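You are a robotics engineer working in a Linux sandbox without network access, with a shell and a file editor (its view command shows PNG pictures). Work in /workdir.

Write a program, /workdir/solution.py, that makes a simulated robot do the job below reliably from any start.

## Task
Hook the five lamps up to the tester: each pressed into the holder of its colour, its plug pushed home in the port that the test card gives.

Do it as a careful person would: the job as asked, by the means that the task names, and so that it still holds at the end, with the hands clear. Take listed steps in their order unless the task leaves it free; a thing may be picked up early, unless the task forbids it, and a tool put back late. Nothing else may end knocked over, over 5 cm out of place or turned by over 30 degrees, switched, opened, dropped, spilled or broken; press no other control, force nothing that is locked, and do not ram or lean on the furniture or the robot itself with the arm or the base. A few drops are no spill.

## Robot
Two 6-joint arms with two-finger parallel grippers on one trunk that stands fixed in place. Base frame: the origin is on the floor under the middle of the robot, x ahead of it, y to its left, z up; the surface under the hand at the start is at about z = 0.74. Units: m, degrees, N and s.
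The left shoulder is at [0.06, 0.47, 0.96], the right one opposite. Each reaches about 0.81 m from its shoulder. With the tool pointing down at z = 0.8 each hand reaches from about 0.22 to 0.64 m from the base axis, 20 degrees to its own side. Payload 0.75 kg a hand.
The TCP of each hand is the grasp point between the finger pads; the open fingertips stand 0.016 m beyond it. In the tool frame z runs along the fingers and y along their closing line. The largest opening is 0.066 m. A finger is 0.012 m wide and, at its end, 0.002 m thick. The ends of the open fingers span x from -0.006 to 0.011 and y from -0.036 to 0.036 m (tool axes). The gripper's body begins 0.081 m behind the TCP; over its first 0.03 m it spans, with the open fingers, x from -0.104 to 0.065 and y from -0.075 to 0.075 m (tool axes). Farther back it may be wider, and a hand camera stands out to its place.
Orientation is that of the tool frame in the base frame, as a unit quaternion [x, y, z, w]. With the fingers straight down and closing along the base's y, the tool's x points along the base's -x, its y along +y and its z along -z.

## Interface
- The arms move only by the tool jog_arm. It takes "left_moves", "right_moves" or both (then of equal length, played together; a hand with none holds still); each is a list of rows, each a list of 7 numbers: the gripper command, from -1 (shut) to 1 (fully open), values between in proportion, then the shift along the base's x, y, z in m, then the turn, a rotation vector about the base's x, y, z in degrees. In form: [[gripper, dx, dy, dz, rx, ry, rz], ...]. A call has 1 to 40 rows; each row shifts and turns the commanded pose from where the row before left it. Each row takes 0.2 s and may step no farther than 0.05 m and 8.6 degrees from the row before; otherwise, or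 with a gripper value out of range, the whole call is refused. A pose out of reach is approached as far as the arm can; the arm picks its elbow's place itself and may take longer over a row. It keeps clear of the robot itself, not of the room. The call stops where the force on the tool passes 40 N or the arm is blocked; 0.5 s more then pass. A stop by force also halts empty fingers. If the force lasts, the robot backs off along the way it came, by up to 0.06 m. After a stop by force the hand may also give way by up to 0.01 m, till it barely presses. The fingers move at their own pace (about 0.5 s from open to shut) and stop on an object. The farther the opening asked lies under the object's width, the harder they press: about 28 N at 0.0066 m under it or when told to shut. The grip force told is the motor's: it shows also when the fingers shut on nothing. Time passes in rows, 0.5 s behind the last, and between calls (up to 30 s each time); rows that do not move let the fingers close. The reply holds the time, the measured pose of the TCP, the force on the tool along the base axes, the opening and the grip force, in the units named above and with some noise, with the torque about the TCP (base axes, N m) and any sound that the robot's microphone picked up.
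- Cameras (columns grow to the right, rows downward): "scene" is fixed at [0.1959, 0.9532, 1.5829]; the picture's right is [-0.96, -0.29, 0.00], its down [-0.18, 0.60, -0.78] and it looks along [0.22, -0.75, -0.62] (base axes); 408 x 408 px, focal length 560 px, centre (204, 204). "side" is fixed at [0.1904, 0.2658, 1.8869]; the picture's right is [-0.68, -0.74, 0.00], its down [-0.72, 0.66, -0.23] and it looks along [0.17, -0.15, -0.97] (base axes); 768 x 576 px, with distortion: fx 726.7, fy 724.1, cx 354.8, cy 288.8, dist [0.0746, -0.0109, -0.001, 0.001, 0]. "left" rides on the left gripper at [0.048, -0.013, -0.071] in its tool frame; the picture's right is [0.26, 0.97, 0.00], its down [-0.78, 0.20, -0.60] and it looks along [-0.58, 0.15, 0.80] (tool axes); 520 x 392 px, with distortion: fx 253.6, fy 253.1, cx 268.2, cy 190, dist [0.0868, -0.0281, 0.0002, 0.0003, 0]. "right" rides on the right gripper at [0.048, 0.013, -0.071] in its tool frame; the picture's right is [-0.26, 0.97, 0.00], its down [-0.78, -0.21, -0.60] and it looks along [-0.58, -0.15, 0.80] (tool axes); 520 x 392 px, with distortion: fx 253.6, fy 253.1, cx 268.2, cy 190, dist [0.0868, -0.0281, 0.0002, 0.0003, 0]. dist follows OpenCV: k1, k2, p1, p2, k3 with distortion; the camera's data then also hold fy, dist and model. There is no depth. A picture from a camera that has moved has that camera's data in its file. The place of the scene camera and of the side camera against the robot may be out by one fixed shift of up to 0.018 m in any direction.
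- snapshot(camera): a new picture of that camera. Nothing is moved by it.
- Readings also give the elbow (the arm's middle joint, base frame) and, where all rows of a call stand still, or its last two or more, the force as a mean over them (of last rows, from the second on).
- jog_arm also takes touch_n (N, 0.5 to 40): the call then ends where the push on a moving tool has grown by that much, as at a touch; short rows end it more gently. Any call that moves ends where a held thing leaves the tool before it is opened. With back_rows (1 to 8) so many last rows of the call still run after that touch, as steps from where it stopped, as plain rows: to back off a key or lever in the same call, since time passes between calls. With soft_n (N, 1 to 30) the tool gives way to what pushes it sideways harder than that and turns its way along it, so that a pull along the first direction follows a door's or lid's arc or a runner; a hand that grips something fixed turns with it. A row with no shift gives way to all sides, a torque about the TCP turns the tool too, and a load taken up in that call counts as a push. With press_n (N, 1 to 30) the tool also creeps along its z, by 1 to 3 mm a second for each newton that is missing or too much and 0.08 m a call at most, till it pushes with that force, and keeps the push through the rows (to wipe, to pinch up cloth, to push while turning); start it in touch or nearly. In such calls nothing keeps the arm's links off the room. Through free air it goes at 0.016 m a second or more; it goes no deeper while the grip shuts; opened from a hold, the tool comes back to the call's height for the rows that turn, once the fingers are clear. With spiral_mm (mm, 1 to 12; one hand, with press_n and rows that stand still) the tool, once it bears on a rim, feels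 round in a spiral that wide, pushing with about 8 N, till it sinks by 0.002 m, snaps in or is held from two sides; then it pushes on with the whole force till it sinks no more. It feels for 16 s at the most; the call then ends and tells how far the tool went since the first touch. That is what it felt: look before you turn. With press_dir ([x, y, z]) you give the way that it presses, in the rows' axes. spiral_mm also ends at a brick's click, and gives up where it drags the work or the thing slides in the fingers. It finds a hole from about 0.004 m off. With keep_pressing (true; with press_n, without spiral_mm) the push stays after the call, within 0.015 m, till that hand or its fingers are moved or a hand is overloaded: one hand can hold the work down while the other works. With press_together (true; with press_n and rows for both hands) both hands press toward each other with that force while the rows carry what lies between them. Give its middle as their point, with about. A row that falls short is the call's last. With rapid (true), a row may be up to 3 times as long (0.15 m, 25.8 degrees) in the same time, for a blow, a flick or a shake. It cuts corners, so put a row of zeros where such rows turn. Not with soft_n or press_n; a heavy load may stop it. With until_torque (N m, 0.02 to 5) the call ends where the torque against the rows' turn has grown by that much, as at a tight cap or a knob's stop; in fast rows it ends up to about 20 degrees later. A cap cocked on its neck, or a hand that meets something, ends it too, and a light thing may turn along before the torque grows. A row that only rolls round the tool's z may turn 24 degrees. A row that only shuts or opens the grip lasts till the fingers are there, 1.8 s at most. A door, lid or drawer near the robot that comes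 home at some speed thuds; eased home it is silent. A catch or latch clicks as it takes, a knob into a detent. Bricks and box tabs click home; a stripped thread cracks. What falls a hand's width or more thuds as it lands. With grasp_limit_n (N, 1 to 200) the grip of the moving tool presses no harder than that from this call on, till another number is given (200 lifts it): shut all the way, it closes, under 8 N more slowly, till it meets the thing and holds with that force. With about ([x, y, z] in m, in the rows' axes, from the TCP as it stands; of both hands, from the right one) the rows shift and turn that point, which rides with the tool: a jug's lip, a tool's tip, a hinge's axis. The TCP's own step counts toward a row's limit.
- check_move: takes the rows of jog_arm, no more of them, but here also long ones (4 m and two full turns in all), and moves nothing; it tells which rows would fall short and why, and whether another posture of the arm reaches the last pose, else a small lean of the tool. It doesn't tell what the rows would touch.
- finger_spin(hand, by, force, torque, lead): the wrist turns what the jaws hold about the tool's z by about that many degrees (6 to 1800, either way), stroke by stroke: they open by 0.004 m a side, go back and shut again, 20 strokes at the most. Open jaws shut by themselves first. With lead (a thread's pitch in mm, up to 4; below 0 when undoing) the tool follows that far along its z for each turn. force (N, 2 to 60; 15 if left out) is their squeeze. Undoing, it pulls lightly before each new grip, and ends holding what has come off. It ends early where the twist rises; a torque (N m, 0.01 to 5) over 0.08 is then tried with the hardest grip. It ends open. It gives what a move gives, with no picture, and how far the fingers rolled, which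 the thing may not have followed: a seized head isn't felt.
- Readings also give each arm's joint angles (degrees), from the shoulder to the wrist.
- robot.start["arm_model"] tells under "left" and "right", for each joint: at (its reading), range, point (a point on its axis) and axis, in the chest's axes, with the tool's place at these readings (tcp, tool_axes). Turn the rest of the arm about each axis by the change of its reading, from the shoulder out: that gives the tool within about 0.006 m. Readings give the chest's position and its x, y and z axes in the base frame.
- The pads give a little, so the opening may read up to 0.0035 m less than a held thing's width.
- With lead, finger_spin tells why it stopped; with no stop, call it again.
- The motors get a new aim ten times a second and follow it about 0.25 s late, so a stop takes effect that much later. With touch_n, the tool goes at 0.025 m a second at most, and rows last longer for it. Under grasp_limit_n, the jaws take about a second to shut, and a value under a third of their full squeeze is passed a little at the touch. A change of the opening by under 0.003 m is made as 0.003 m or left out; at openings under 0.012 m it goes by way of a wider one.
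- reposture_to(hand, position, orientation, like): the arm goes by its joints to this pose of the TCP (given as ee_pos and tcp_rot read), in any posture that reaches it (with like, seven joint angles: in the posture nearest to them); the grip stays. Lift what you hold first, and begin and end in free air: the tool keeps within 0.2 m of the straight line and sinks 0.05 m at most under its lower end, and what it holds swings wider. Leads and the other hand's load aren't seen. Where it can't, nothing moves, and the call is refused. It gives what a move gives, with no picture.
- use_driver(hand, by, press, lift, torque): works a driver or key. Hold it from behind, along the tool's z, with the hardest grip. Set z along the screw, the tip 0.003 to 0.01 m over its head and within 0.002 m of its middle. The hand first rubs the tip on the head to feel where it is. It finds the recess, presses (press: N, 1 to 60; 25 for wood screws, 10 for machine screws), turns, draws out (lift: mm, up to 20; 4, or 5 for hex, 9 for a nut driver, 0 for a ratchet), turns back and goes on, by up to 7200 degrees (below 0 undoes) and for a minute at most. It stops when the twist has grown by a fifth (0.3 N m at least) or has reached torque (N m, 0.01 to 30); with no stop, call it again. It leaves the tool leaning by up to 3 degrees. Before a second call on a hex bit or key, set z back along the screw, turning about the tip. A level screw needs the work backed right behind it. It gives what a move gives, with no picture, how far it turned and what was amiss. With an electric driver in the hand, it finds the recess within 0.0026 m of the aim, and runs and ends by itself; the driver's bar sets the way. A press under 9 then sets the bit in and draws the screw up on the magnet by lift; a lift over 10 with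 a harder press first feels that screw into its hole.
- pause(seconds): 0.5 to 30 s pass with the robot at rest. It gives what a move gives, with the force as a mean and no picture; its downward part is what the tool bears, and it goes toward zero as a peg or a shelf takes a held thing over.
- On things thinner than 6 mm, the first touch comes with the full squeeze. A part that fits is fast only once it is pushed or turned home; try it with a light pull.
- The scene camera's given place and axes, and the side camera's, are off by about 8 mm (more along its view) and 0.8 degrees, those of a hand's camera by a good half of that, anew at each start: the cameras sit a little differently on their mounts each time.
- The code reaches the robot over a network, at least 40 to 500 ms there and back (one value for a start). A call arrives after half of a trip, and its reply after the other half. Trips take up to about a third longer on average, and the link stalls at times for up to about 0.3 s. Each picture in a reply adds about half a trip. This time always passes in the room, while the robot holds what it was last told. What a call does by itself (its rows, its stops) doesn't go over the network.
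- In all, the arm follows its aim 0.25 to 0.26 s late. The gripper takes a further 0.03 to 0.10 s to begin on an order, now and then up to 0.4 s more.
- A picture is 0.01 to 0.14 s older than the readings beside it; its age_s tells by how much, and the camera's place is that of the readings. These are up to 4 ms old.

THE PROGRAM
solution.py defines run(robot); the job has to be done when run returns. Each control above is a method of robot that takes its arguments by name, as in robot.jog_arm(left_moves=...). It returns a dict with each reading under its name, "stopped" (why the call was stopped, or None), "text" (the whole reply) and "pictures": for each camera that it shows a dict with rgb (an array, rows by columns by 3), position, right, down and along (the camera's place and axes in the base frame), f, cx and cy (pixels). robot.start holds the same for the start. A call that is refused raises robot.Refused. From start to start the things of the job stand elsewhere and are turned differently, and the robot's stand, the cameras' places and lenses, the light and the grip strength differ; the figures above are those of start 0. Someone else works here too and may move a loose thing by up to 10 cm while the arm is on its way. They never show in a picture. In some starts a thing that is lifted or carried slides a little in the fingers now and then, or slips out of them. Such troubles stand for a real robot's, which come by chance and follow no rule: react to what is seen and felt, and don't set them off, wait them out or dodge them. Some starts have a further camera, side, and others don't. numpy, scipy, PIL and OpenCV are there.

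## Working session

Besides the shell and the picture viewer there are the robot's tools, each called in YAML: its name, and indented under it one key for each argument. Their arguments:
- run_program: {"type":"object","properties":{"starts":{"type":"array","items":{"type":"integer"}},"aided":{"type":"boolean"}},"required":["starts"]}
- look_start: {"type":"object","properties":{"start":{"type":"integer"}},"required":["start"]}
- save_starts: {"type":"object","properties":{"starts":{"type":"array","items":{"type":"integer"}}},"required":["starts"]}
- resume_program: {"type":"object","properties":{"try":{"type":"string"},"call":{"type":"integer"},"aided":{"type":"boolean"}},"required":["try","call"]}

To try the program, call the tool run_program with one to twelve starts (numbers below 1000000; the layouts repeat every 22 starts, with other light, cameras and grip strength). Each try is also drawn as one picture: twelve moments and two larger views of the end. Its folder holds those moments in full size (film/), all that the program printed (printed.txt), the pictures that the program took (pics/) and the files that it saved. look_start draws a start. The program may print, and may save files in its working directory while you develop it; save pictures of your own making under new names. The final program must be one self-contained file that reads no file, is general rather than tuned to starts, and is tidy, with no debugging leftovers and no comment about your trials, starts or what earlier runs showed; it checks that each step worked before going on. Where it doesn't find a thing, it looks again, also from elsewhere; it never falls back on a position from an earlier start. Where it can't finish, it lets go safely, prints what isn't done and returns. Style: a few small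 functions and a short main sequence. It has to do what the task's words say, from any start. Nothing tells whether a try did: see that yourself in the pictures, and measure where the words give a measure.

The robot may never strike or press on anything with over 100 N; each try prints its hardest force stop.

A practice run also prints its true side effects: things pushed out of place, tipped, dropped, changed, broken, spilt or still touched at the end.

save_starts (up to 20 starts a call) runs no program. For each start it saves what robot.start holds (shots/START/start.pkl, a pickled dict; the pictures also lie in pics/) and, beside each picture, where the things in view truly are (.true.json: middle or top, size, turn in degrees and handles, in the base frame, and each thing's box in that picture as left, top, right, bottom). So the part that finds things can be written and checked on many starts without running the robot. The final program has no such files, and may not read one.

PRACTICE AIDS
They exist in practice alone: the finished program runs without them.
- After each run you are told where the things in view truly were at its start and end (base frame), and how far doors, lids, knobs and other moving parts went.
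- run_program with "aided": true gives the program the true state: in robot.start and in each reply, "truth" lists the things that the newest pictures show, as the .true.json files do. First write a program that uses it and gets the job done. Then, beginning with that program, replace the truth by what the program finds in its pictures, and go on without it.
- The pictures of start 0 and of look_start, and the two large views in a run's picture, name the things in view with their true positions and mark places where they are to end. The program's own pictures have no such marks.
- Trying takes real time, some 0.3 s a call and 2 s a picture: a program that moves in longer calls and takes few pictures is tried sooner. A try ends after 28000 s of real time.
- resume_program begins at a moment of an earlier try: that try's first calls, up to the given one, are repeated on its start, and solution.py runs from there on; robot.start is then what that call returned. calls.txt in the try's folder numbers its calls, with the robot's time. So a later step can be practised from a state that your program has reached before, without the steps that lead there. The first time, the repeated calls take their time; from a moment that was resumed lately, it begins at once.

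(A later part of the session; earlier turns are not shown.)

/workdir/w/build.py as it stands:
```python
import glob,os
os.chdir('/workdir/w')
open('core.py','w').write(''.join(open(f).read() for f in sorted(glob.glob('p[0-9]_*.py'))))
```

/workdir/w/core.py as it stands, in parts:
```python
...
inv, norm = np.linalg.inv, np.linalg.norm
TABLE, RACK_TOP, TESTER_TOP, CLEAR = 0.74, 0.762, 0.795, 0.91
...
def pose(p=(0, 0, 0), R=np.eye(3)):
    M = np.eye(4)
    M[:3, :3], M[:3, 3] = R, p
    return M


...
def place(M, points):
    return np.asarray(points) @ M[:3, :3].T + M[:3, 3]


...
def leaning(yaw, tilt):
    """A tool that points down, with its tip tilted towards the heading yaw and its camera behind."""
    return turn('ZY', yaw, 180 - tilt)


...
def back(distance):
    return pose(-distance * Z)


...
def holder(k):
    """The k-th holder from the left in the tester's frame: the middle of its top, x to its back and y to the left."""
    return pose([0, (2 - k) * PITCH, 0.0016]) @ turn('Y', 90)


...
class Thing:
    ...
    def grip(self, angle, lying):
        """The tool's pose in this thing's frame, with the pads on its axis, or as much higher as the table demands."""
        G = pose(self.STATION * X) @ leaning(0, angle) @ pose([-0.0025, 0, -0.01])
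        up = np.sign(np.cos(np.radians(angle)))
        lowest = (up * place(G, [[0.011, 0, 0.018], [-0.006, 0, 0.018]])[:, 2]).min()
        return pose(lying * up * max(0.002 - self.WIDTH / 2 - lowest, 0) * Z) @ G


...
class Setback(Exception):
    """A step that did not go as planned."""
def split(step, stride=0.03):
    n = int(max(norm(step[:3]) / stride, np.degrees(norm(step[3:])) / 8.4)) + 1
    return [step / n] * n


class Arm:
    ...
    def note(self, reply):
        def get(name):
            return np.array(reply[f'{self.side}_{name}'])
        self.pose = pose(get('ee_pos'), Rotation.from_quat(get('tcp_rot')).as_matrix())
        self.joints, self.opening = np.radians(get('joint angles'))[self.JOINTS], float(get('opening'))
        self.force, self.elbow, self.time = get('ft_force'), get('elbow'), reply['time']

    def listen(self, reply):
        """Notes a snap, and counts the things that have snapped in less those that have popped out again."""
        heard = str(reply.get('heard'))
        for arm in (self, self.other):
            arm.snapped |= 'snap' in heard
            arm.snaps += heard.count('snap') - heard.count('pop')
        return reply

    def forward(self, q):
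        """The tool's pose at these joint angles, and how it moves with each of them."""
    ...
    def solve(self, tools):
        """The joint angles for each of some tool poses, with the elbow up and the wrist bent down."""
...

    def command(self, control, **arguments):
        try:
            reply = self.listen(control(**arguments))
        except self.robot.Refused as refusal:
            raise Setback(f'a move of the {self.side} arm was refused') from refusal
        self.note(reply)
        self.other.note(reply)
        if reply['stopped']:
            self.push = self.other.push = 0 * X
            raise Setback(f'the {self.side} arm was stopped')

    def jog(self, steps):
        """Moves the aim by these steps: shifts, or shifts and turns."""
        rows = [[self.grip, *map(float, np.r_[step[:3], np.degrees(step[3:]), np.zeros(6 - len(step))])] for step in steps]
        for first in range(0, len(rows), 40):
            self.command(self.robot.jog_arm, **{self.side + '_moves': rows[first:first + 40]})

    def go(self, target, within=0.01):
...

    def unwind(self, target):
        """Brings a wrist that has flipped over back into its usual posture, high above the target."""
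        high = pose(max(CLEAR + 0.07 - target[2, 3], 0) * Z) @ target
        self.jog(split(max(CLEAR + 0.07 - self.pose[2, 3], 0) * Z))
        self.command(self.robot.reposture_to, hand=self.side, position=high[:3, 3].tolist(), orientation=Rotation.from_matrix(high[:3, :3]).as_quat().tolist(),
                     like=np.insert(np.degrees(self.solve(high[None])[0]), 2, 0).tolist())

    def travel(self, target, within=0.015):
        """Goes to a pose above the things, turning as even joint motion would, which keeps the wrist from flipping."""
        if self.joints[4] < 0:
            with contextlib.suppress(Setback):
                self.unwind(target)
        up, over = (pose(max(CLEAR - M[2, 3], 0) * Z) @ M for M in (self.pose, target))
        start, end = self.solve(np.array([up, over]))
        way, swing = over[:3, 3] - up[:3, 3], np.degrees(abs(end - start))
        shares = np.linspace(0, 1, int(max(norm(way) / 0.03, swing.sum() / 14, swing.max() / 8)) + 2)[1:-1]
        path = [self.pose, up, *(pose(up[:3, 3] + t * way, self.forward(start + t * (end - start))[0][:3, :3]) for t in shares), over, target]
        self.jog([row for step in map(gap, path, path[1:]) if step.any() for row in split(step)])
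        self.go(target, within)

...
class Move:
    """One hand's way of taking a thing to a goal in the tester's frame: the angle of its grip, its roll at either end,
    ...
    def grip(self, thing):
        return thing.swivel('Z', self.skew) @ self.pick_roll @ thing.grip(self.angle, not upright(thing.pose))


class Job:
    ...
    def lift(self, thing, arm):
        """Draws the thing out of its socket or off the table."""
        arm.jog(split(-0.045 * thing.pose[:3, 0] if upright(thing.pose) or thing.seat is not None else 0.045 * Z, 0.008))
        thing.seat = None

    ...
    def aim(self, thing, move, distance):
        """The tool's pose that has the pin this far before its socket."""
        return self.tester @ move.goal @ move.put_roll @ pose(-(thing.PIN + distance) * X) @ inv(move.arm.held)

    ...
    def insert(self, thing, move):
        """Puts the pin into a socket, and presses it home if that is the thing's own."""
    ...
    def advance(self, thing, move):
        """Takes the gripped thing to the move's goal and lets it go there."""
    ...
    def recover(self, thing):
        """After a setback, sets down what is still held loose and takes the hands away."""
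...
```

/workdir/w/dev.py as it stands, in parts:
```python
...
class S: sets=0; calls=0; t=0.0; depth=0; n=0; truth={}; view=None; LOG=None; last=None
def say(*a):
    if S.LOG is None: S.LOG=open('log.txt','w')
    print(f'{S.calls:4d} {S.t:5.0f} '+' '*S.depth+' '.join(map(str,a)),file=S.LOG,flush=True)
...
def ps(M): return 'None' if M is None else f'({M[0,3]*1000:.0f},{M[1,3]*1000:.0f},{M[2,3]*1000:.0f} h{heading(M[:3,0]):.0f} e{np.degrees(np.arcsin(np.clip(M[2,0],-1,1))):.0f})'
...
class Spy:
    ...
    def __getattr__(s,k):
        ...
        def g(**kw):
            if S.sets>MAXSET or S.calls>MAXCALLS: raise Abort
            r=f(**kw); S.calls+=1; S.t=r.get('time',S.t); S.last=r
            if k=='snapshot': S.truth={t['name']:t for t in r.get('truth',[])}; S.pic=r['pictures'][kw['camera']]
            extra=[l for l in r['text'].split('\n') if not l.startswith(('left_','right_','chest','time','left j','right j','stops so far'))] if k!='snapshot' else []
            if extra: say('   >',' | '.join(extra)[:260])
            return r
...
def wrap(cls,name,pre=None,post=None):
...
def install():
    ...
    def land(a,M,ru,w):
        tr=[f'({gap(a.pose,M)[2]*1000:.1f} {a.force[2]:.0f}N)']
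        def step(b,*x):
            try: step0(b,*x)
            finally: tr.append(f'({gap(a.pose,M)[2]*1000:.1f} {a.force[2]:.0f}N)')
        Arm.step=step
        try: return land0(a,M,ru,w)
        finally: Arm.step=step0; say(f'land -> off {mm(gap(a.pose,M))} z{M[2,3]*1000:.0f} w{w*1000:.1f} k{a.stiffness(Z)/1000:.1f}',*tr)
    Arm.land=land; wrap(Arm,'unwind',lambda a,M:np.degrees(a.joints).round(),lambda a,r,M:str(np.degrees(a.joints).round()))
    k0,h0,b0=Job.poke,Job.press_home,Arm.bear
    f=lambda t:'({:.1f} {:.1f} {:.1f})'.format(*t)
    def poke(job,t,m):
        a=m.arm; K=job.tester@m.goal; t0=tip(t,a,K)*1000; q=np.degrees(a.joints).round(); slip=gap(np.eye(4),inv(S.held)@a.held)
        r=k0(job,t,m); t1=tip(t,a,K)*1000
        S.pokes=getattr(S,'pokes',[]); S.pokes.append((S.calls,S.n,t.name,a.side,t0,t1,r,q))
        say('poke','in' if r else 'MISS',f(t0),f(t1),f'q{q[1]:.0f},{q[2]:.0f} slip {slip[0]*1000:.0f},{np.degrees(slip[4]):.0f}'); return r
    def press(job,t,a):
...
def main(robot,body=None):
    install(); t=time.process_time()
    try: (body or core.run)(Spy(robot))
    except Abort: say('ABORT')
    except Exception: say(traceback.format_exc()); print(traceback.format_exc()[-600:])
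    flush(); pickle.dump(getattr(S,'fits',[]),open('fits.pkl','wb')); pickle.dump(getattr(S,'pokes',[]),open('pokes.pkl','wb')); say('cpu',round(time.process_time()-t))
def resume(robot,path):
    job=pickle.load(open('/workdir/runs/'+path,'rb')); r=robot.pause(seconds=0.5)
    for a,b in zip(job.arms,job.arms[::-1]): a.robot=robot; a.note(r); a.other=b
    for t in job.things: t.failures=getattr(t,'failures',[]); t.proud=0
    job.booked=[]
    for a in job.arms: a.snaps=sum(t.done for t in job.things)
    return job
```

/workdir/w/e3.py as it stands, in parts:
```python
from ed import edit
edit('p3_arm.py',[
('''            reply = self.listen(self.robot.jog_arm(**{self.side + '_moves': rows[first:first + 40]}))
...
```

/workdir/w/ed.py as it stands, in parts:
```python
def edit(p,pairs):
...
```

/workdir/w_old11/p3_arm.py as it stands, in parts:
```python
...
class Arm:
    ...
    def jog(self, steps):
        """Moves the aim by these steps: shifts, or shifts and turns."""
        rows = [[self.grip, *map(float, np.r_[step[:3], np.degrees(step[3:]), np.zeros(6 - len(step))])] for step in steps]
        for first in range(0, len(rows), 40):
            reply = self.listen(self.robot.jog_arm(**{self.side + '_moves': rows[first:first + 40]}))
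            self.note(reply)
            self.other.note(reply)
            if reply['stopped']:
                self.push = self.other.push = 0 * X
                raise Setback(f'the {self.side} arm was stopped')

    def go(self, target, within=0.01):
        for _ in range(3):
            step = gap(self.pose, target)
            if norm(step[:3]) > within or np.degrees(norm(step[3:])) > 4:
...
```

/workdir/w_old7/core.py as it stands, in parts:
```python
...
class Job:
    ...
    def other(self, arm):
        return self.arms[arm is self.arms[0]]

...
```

```bash
cd /workdir/w; cat ../runs/040_start144/log.txt | grep -v "fit " | cut -c1-260 | head -70; head -20 ../runs/040_start144/calls.txt | cut -c1-200; grep -n repost ../runs/040_start144/calls.txt | cut -c1-400 | head
```

```text
   2   701    unwind [ 27.  44.  85. -97. -23.  89.]
   3   703     !! SETBACK a move of the left arm was refused
   4   705       > left hand out of reach, approached as far as the arm can: row 8 (row 8: joint 6 at its end (1 is at the shoulder); short by 0.012 m and 3.0 degrees)
   5   706       > left hand out of reach, approached as far as the arm can: row 1 (row 1: joint 6 at its end (1 is at the shoulder); short by 0.019 m and 2.0 degrees)
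   6   706       > left hand out of reach, approached as far as the arm can: row 1 (row 1: joint 6 at its end (1 is at the shoulder); short by 0.018 m and 2.0 degrees)
   7   707       > left hand out of reach, approached as far as the arm can: row 1 (row 1: joint 6 at its end (1 is at the shoulder); short by 0.021 m and 3.0 degrees)
   8   707    #1 look left [531.  64. 947.] [  40.   30.   78. -172.  -30.  175.]
   8   707    see_held -> [-4.3 -0.1 -4.3 -0.0 0.9 0.1]
   9   708       > left hand out of reach, approached as far as the arm can: row 1 (row 1: joint 6 at its end (1 is at the shoulder); short by 0.02 m and 3.0 degrees)
  10   709       > left hand out of reach, approached as far as the arm can: row 1 (row 1: joint 6 at its end (1 is at the shoulder); short by 0.02 m and 3.0 degrees)
  11   710       > left hand out of reach, approached as far as the arm can: row 1 (row 1: joint 6 at its end (1 is at the shoulder); short by 0.02 m and 3.0 degrees)
  12   710    #2 look left [533.  50. 933.] [  40.   33.   77. -170.  -27.  176.]
  12   710    see_held -> [-4.3 -0.3 -5.0 -0.0 1.6 -0.1]
  13   711       > left hand out of reach, approached as far as the arm can: row 1 (row 1: joint 6 at its end (1 is at the shoulder); short by 0.017 m and 3.0 degrees)
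  14   712       > left hand out of reach, approached as far as the arm can: row 1 (row 1: joint 6 at its end (1 is at the shoulder); short by 0.02 m and 3.0 degrees)
  15   713       > left hand out of reach, approached as far as the arm can: row 1 (row 1: joint 6 at its end (1 is at the shoulder); short by 0.025 m and 3.0 degrees)
  16   714       > left hand out of reach, approached as far as the arm can: row 1 (row 1: joint 6 at its end (1 is at the shoulder); short by 0.024 m and 3.0 degrees)
  16   714    land -> off [2.8 -97.4 -84.9 -0.0 -2.4 13.7] z835 w3.0 k1.5 (-98.2 1N) (-94.2 -1N) (-90.7 0N) (-87.8 2N) (-84.9 1N)
  17   714    #3 look left [537.  38. 920.] [  41.   36.   76. -169.  -24.  176.]
  17   714    see_held -> [-4.3 -0.1 -4.4 -0.0 1.4 -0.1]
  18   715       > left hand out of reach, approached as far as the arm can: row 1 (row 1: joint 6 at its end (1 is at the shoulder); short by 0.024 m and 3.0 degrees)
  19   716       > left hand out of reach, approached as far as the arm can: row 1 (row 1: joint 6 at its end (1 is at the shoulder); short by 0.023 m and 3.0 degrees)
  20   716       > left hand out of reach, approached as far as the arm can: row 1 (row 1: joint 6 at its end (1 is at the shoulder); short by 0.021 m and 3.0 degrees)
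  21   717       > left hand out of reach, approached as far as the arm can: row 1 (row 1: joint 6 at its end (1 is at the shoulder); short by 0.022 m and 3.0 degrees)
  21   717    land -> off [0.9 -87.6 -73.7 0.5 -1.4 13.7] z835 w3.0 k1.4 (-84.9 1N) (-81.4 1N) (-78.7 0N) (-75.7 0N) (-73.7 1N)
  22   717    #4 look left [539.  28. 909.] [  41.   38.   74. -169.  -23.  176.]
  22   717    see_held -> [-4.2 -0.5 -6.0 -0.0 2.9 -0.6]
  23   718       > left hand out of reach, approached as far as the arm can: row 1 (row 1: joint 6 at its end (1 is at the shoulder); short by 0.02 m and 3.0 degrees)
  24   719       > left hand out of reach, approached as far as the arm can: row 1 (row 1: joint 6 at its end (1 is at the shoulder); short by 0.019 m and 3.0 degrees)
  25   720       > left hand out of reach, approached as far as the arm can: row 1 (row 1: joint 6 at its end (1 is at the shoulder); short by 0.026 m and 4.0 degrees)
  26   721       > left hand out of reach, approached as far as the arm can: row 1 (row 1: joint 6 at its end (1 is at the shoulder); short by 0.025 m and 5.0 degrees)
  26   721    land -> off [-1.5 -78.6 -65.6 1.5 -2.6 13.4] z835 w3.0 k1.3 (-74.6 1N) (-71.4 1N) (-69.7 1N) (-67.9 3N) (-65.6 2N)
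  27   721    #5 look left [544.  20. 901.] [  42.   40.   73. -167.  -21.  175.]
  27   721    see_held -> [-4.1 -0.5 -5.8 -0.0 2.9 -0.7]
  28   722       > left hand out of reach, approached as far as the arm can: row 1 (row 1: joint 6 at its end (1 is at the shoulder); short by 0.026 m and 4.0 degrees)
  29   723       > left hand out of reach, approached as far as the arm can: row 1 (row 1: joint 6 at its end (1 is at the shoulder); short by 0.024 m and 4.0 degrees)
  30   724       > left hand out of reach, approached as far as the arm can: row 1 (row 1: joint 6 at its end (1 is at the shoulder); short by 0.023 m and 4.0 degrees)
  31   724       > left hand out of reach, approached as far as the arm can: row 1 (row 1: joint 6 at its end (1 is at the shoulder); short by 0.021 m and 4.0 degrees)
  31   724    land -> off [-4.1 -71.1 -60.3 2.7 -1.7 12.7] z834 w3.0 k1.2 (-66.4 2N) (-62.0 1N) (-61.3 2N) (-58.8 2N) (-60.3 2N)
  32   724    #6 look left [546.  12. 895.] [  42.   41.   72. -167.  -19.  176.]
  32   724    see_held -> [-4.2 -0.5 -5.9 0.0 3.1 -0.6]
  33   726       > left hand out of reach, approached as far as the arm can: row 1 (row 1: joint 6 at its end (1 is at the shoulder); short by 0.023 m and 4.0 degrees)
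  34   726       > left hand out of reach, approached as far as the arm can: row 1 (row 1: joint 6 at its end (1 is at the shoulder); short by 0.021 m and 4.0 degrees)
  35   727       > left hand out of reach, approached as far as the arm can: row 1 (row 1: joint 6 at its end (1 is at the shoulder); short by 0.02 m and 4.0 degrees)
  36   728       > left hand out of reach, approached as far as the arm can: row 1 (row 1: joint 6 at its end (1 is at the shoulder); short by 0.021 m and 4.0 degrees)
  36   728    land -> off [-3.0 -67.3 -50.7 2.6 -1.8 12.6] z834 w3.0 k1.2 (-60.7 2N) (-55.8 2N) (-53.5 2N) (-52.7 2N) (-50.7 2N)
  37   729       > left hand out of reach, approached as far as the arm can: row 2 (row 2: joint 6 at its end (1 is at the shoulder); short by 0.024 m and 1.0 degrees)
  38   730       > left hand out of reach, approached as far as the arm can: row 1 (row 1: joint 6 at its end (1 is at the shoulder); short by 0.011 m and 1.0 degrees)
  39   730       > left hand out of reach, approached as far as the arm can: row 2 (row 2: joint 6 at its end (1 is at the shoulder); short by 0.018 m and 1.0 degrees)
  40   732       > left hand out of reach, approached as far as the arm can: row 3 (row 3: joint 6 at its end (1 is at the shoulder); short by 0.011 m and 1.0 degrees)
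  42   734   poke MISS (-25.9 7.2 0.8) (-6.0 10.3 0.3) q54,56 slip -4,3
  43   737    unwind [  45.   55.   54. -164.  -24.  175.]
  44   738        > left hand out of reach, approached as far as the arm can: row 2 (row 2: joint 6 at its end (1 is at the shoulder); short by 0.027 m and 1.0 degrees)
  44   738     !! SETBACK a move of the left arm was refused
  45   739       > left hand out of reach, approached as far as the arm can: row 3 (row 3: joint 6 at its end (1 is at the shoulder); short by 0.007 m and 3.0 degrees)
  46   740       > left hand out of reach, approached as far as the arm can: row 1 (row 1: joint 6 at its end (1 is at the shoulder); short by 0.023 m and 4.0 degrees)
  47   740       > left hand out of reach, approached as far as the arm can: row 1 (row 1: joint 6 at its end (1 is at the shoulder); short by 0.023 m and 4.0 degrees)
  48   741       > left hand out of reach, approached as far as the arm can: row 1 (row 1: joint 6 at its end (1 is at the shoulder); short by 0.021 m and 4.0 degrees)
  49   741    #7 look left [541. -40. 912.] [  45.   47.   58. -164.  -26.  175.]
  49   741    see_held -> [-4.2 -0.5 -6.1 -0.0 2.6 -0.6]
  50   742       > left hand out of reach, approached as far as the arm can: row 1 (row 1: joint 6 at its end (1 is at the shoulder); short by 0.024 m and 8.0 degrees)
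  51   743       > left hand out of reach, approached as far as the arm can: row 1 (row 1: joint 6 at its end (1 is at the shoulder); short by 0.022 m and 8.0 degrees)
  52   744       > left hand out of reach, approached as far as the arm can: row 1 (row 1: joint 6 at its end (1 is at the shoulder); short by 0.022 m and 8.0 degrees)
  53   744    #8 look left [542. -38. 907.] [  45.   47.   60. -165.  -24.  176.]
  53   744    see_held -> [-4.2 -0.2 -5.0 0.0 1.8 -0.1]
  54   745       > left hand out of reach, approached as far as the arm can: row 1 (row 1: joint 6 at its end (1 is at the shoulder); short by 0.024 m and 8.0 degrees)
  55   746       > left hand out of reach, approached as far as the arm can: row 1 (row 1: joint 6 at its end (1 is at the shoulder); short by 0.023 m and 8.0 degrees)
  56   747       > left hand out of reach, approached as far as the arm can: row 1 (row 1: joint 6 at its end (1 is at the shoulder); short by 0.025 m and 8.0 degrees)
  57   747       > left hand out of reach, approached as far as the arm can: row 1 (row 1: joint 6 at its end (1 is at the shoulder); short by 0.024 m and 7.0 degrees)
  58   748       > left hand out of reach, approached as far as the arm can: row 2 (row 2: joint 6 at its end (1 is at the shoulder); short by 0.011 m and 1.0 degrees)
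1 4.6 s jog_arm
2 6.5 s jog_arm
3 6.6 s snapshot
4 11.9 s jog_arm
5 11.9 s snapshot
6 14.9 s jog_arm
7 15.0 s snapshot
8 20.2 s jog_arm
9 24.7 s jog_arm
10 24.8 s snapshot
11 29.6 s jog_arm
12 32.0 s jog_arm
13 32.0 s snapshot
14 39.1 s jog_arm
15 39.2 s snapshot
16 44.9 s jog_arm
17 44.9 s snapshot
18 53.0 s jog_arm
19 57.6 s jog_arm
20 57.6 s snapshot
```

```bash
cd /workdir; python3 - <<'E'
import re
s=open('w/dev.py').read()
s=s.replace("""            r=f(**kw); S.calls+=1;""","""            try: r=f(**kw)
            except s.Refused as e: say('   > REFUSED',k,str(e)[:400]); raise
            S.calls+=1;""")
open('w/dev.py','w').write(s)
E
cat > solution.py <<'E'
import sys; sys.path.insert(0,'/workdir/w')
import dev
from core import *
def body(robot):
    job=dev.resume(robot,'039_start144/state_314.pkl')
    t=job.lamps['green']; a=job.arms[0]
    m=Move(3.5,a,holder(0),140,0,50,40)
    a.grip=-1.0; a.held=inv(t.grip(140,False)); dev.S.held=a.held; t.handled=True
    job.lift(t,a)
    target=pose(place(job.tester, [-0.015, m.goal[1, 3], 0]), job.aim(t, m, 0)[:3, :3]) @ back(0.12)
    for T in (target,a.pose,pose([0.45,0.15,1.0])@leaning(-30,20),a.rest):
        dev.say(dev.ps(T),np.degrees(a.solve(T[None])).round())
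        try: a.unwind(T); dev.say(dev.S.last['text']); break
        except Setback: pass
def run(robot): dev.main(robot, body)
E
```

```text
(no output)
```

resume_program:
  try: "039_start144"
  call: 331
  aided: true

```text
start 144: the program ran to its end; ended at 705 s after 10 calls; force stops 0; side effects: lamp green is still touched; picture: runs/041_start144/film.png
truly, at the start (base frame, m): orange lamp lead middle [0.438, 0.05, 0.747]; orange plate lamp middle [0.578, 0.063, 0.774], turned -106.0 degrees; orange lamp plug middle [0.359, -0.083, 0.746], turned -108.0 degrees; red lamp lead middle [0.505, -0.309, 0.747]; red plate lamp middle [0.647, -0.369, 0.774], turned -104.0 degrees; red lamp plug middle [0.463, -0.175, 0.746], turned -111.0 degrees; white lamp lead middle [0.447, 0.207, 0.747]; white plate lamp middle [0.608, 0.169, 0.774], turned -106.0 degrees; white lamp plug middle [0.314, 0.159, 0.746], turned 46.0 degrees; blue lamp lead middle [0.475, -0.376, 0.747]; blue plate lamp middle [0.634, -0.423, 0.774], turned -104.0 degrees; blue lamp plug middle [0.384, -0.268, 0.746], turned 109.0 degrees; green lamp lead middle [0.439, 0.134, 0.747]; green plate lamp middle [0.593, 0.116, 0.774], turned -106.0 degrees; green lamp plug middle [0.337, 0.038, 0.746], turned -98.0 degrees; lamp rack middle [0.593, 0.116, 0.751], turned -106.0 degrees
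truly, at the end (base frame, m): orange lamp lead middle [0.438, 0.049, 0.747]; orange plate lamp middle [0.576, 0.062, 0.774], turned -106.0 degrees; orange lamp plug middle [0.359, -0.083, 0.746], turned -130.0 degrees; red lamp lead middle [0.45, -0.133, 0.765]; red plate lamp middle [0.564, -0.114, 0.807], turned -85.0 degrees; red lamp plug middle [0.489, -0.076, 0.766], turned 98.0 degrees; white lamp lead middle [0.462, -0.196, 0.773]; white plate lamp middle [0.57, -0.162, 0.807], turned -124.0 degrees; white lamp plug middle [0.515, -0.266, 0.766], turned 88.0 degrees; blue lamp lead middle [0.456, -0.195, 0.768]; blue plate lamp middle [0.577, -0.21, 0.807], turned -84.0 degrees; blue lamp plug middle [0.496, -0.124, 0.766], turned -155.0 degrees; green lamp lead middle [0.481, 0.101, 0.857]; green plate lamp middle [0.596, 0.109, 0.972], turned -104.0 degrees; green lamp plug middle [0.362, 0.036, 0.75], turned 32.0 degrees; lamp rack middle [0.59, 0.114, 0.751], turned -105.0 degrees
```

```bash
cd /workdir/w; cat ../runs/041_start144/log.txt | grep -v "fit " | cut -c1-460 | head -50
```

```text
   2   701 (458,-16,867 h150 e-52) [[ 57.  39.  85. -70.  21.  86.]]
   2   701 unwind [ 27.  44.  85. -98. -23.  90.]
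   3   703     > REFUSED reposture_to it found no way there; nothing moved
   3   703  !! SETBACK a move of the left arm was refused
   3   703 (576,118,822 h141 e-50) [[ 27.  44.  85.  83.  23. -90.]]
   3   703 unwind [  27.   30.   77. -135.  -34.  132.]
   4   704     > REFUSED reposture_to it found no way there; nothing moved
   4   704  !! SETBACK a move of the left arm was refused
   4   704 (450,150,1000 h150 e-20) [[41. 16. 82. -4. 62. 12.]]
   4   704 unwind [  27.   30.   76. -136.  -35.  134.]
   5   705     > REFUSED reposture_to it found no way there; nothing moved
   5   705  !! SETBACK a move of the left arm was refused
   5   705 (300,517,1000 h180 e-0) [[-11. -20. 122.  -0.  78. -11.]]
   5   705 unwind [  27.   30.   76. -136.  -35.  134.]
   6   705     > REFUSED reposture_to it found no way there; nothing moved
   6   705  !! SETBACK a move of the left arm was refused
   6   705 cpu 0
```

```bash
cd /workdir/w; python3 - <<'E'
from ed import edit
edit('p3_arm.py',[
(("    def unwind(self, target):","    def travel(self"),'''    def unwind(self):
        """Bends a wrist that has flipped over back through its straight position, above the things."""
        self.jog(split(max(CLEAR - self.pose[2, 3], 0) * Z))
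        path = [self.forward(np.r_[self.joints[:4], bend, self.joints[5]])[0] for bend in np.arange(self.joints[4], 0.6, 0.14)]
        self.jog(list(map(gap, path, path[1:])))

'''),
("""            with contextlib.suppress(Setback):
                self.unwind(target)
""","""            self.unwind()
"""),
(("    def command(self, control","    def jog(self"),""),
("""            self.command(self.robot.jog_arm, **{self.side + '_moves': rows[first:first + 40]})
""","""            try:
                reply = self.listen(self.robot.jog_arm(**{self.side + '_moves': rows[first:first + 40]}))
            except self.robot.Refused as refusal:
                raise Setback(f'a move of the {self.side} arm was refused') from refusal
            self.note(reply)
            self.other.note(reply)
            if reply['stopped']:
                self.push = self.other.push = 0 * X
                raise Setback(f'the {self.side} arm was stopped')
"""),
])
edit('dev.py',[("wrap(Arm,'unwind',lambda a,M:np.degrees(a.joints).round(),lambda a,r,M:","wrap(Arm,'unwind',lambda a:np.degrees(a.joints).round(),lambda a,r:")])
E
cat ed.py; python3 build.py; python3 lint.py; sed -n '/def jog/,/def go/p;/def unwind/,/def bear/p' p3_arm.py
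cd ..; cat > solution.py <<'E'
import sys; sys.path.insert(0,'/workdir/w')
import dev
from core import *
def body(robot):
    job=dev.resume(robot,'039_start144/state_314.pkl')
    t=job.lamps['green']; a=job.arms[0]
    m=Move(3.5,a,holder(0),140,0,50,40)
    a.grip=-1.0; a.held=inv(t.grip(140,False)); dev.S.held=a.held; t.handled=True
    try: job.advance(t,m)
    except Setback: job.recover(t)
def run(robot): dev.main(robot, body)
E
```

```text
def edit(p,pairs):
    p='/workdir/w/'+p; s=open(p).read()
    for a,b in pairs:
        if isinstance(a,tuple):
            i=s.index(a[0]); j=s.index(a[1],i); s=s[:i]+b+s[j:]
        else:
            assert s.count(a)==1,(s.count(a),a); s=s.replace(a,b)
    open(p,'w').write(s)
finger_model unused {'eye'}
read_digits unused {'middle'}
unknown attrs set()
never used set()
1403 lines, longest 190
    def jog(self, steps):
        """Moves the aim by these steps: shifts, or shifts and turns."""
        rows = [[self.grip, *map(float, np.r_[step[:3], np.degrees(step[3:]), np.zeros(6 - len(step))])] for step in steps]
        for first in range(0, len(rows), 40):
            try:
                reply = self.listen(self.robot.jog_arm(**{self.side + '_moves': rows[first:first + 40]}))
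            except self.robot.Refused as refusal:
                raise Setback(f'a move of the {self.side} arm was refused') from refusal
            self.note(reply)
            self.other.note(reply)
            if reply['stopped']:
                self.push = self.other.push = 0 * X
                raise Setback(f'the {self.side} arm was stopped')

    def go(self, target, within=0.01):
    def unwind(self):
        """Bends a wrist that has flipped over back through its straight position, above the things."""
        self.jog(split(max(CLEAR - self.pose[2, 3], 0) * Z))
        path = [self.forward(np.r_[self.joints[:4], bend, self.joints[5]])[0] for bend in np.arange(self.joints[4], 0.6, 0.14)]
        self.jog(list(map(gap, path, path[1:])))

    def travel(self, target, within=0.015):
        """Goes to a pose above the things, turning as even joint motion would, which keeps the wrist from flipping."""
        if self.joints[4] < 0:
            self.unwind()
        up, over = (pose(max(CLEAR - M[2, 3], 0) * Z) @ M for M in (self.pose, target))
        start, end = self.solve(np.array([up, over]))
        way, swing = over[:3, 3] - up[:3, 3], np.degrees(abs(end - start))
        shares = np.linspace(0, 1, int(max(norm(way) / 0.03, swing.sum() / 14, swing.max() / 8)) + 2)[1:-1]
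        path = [self.pose, up, *(pose(up[:3, 3] + t * way, self.forward(start + t * (end - start))[0][:3, :3]) for t in shares), over, target]
        self.jog([row for step in map(gap, path, path[1:]) if step.any() for row in split(step)])
        self.go(target, within)

    def bear(self, push, shift=0 * X, then=()):
```

resume_program:
  try: "039_start144"
  call: 331
  aided: true

```text
start 144: the program ran to its end; ended at 724 s after 18 calls; force stops 0; side effects: none; picture: runs/042_start144/film.png
truly, at the start (base frame, m): orange lamp lead middle [0.438, 0.05, 0.747]; orange plate lamp middle [0.578, 0.063, 0.774], turned -106.0 degrees; orange lamp plug middle [0.359, -0.083, 0.746], turned -108.0 degrees; red lamp lead middle [0.505, -0.309, 0.747]; red plate lamp middle [0.647, -0.369, 0.774], turned -104.0 degrees; red lamp plug middle [0.463, -0.175, 0.746], turned -111.0 degrees; white lamp lead middle [0.447, 0.207, 0.747]; white plate lamp middle [0.608, 0.169, 0.774], turned -106.0 degrees; white lamp plug middle [0.314, 0.159, 0.746], turned 46.0 degrees; blue lamp lead middle [0.475, -0.376, 0.747]; blue plate lamp middle [0.634, -0.423, 0.774], turned -104.0 degrees; blue lamp plug middle [0.384, -0.268, 0.746], turned 109.0 degrees; green lamp lead middle [0.439, 0.134, 0.747]; green plate lamp middle [0.593, 0.116, 0.774], turned -106.0 degrees; green lamp plug middle [0.337, 0.038, 0.746], turned -98.0 degrees; lamp rack middle [0.593, 0.116, 0.751], turned -106.0 degrees
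truly, at the end (base frame, m): orange lamp lead middle [0.438, 0.049, 0.747]; orange plate lamp middle [0.576, 0.062, 0.774], turned -106.0 degrees; orange lamp plug middle [0.359, -0.083, 0.746], turned -128.0 degrees; red lamp lead middle [0.45, -0.133, 0.765]; red plate lamp middle [0.564, -0.114, 0.807], turned -85.0 degrees; red lamp plug middle [0.489, -0.076, 0.766], turned 98.0 degrees; white lamp lead middle [0.462, -0.196, 0.773]; white plate lamp middle [0.57, -0.162, 0.807], turned -124.0 degrees; white lamp plug middle [0.515, -0.266, 0.766], turned 90.0 degrees; blue lamp lead middle [0.456, -0.195, 0.768]; blue plate lamp middle [0.577, -0.21, 0.807], turned -84.0 degrees; blue lamp plug middle [0.496, -0.124, 0.766], turned -155.0 degrees; green lamp lead middle [0.466, 0.019, 0.764]; green plate lamp middle [0.557, -0.067, 0.809], turned -87.0 degrees; green lamp plug middle [0.531, 0.135, 0.746], turned -102.0 degrees; lamp tester middle [0.57, -0.162, 0.768], turned -82.0 degrees
```

```bash
cd /workdir/w; cat ../runs/042_start144/log.txt | grep -v "fit " | cut -c1-200 | head -40
```

```text
   2   701    unwind [ 27.  44.  85. -98. -23.  90.]
   4   705    unwind -> [  27.   35.   82. -119.   28.  112.]
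   7   709    #1 look left [456. -13. 861.] [ 57.  39.  86. -70.  22.  86.]
   7   709    see_held -> [-4.3 -0.2 -4.5 -0.0 1.2 0.0]
   9   711    #2 look left [543. -65. 866.] [ 51.  56.  51. -29.  26.  46.]
   9   711    see_held -> [-4.3 -0.2 -5.1 -0.0 1.5 0.1]
  11   716    land -> off [-1.4 -0.8 -1.0 0.1 0.4 -0.3] z844 w3.0 k1.0 (-22.1 2N) (-3.5 5N) (-1.0 4N)
  12   716    #3 look left [552. -68. 845.] [ 51.  60.  48. -36.  24.  54.]
  12   716    see_held -> [-4.2 -0.3 -5.3 -0.0 1.6 -0.1]
  15   720   poke in (-2.4 0.1 -1.6) (13.0 3.8 -0.7) q60,50 slip -4,2
  18   724 cpu 2
```

```bash
cd /workdir; cat > solution.py <<'E'
import sys; sys.path.insert(0,'/workdir/w')
import dev
def run(robot): dev.main(robot)
E
cp solution.py w/devsol.py; mkdir -p w_old12; cp w/p*.py w/core.py w/dev.py w_old12/
```

```text
(no output)
```

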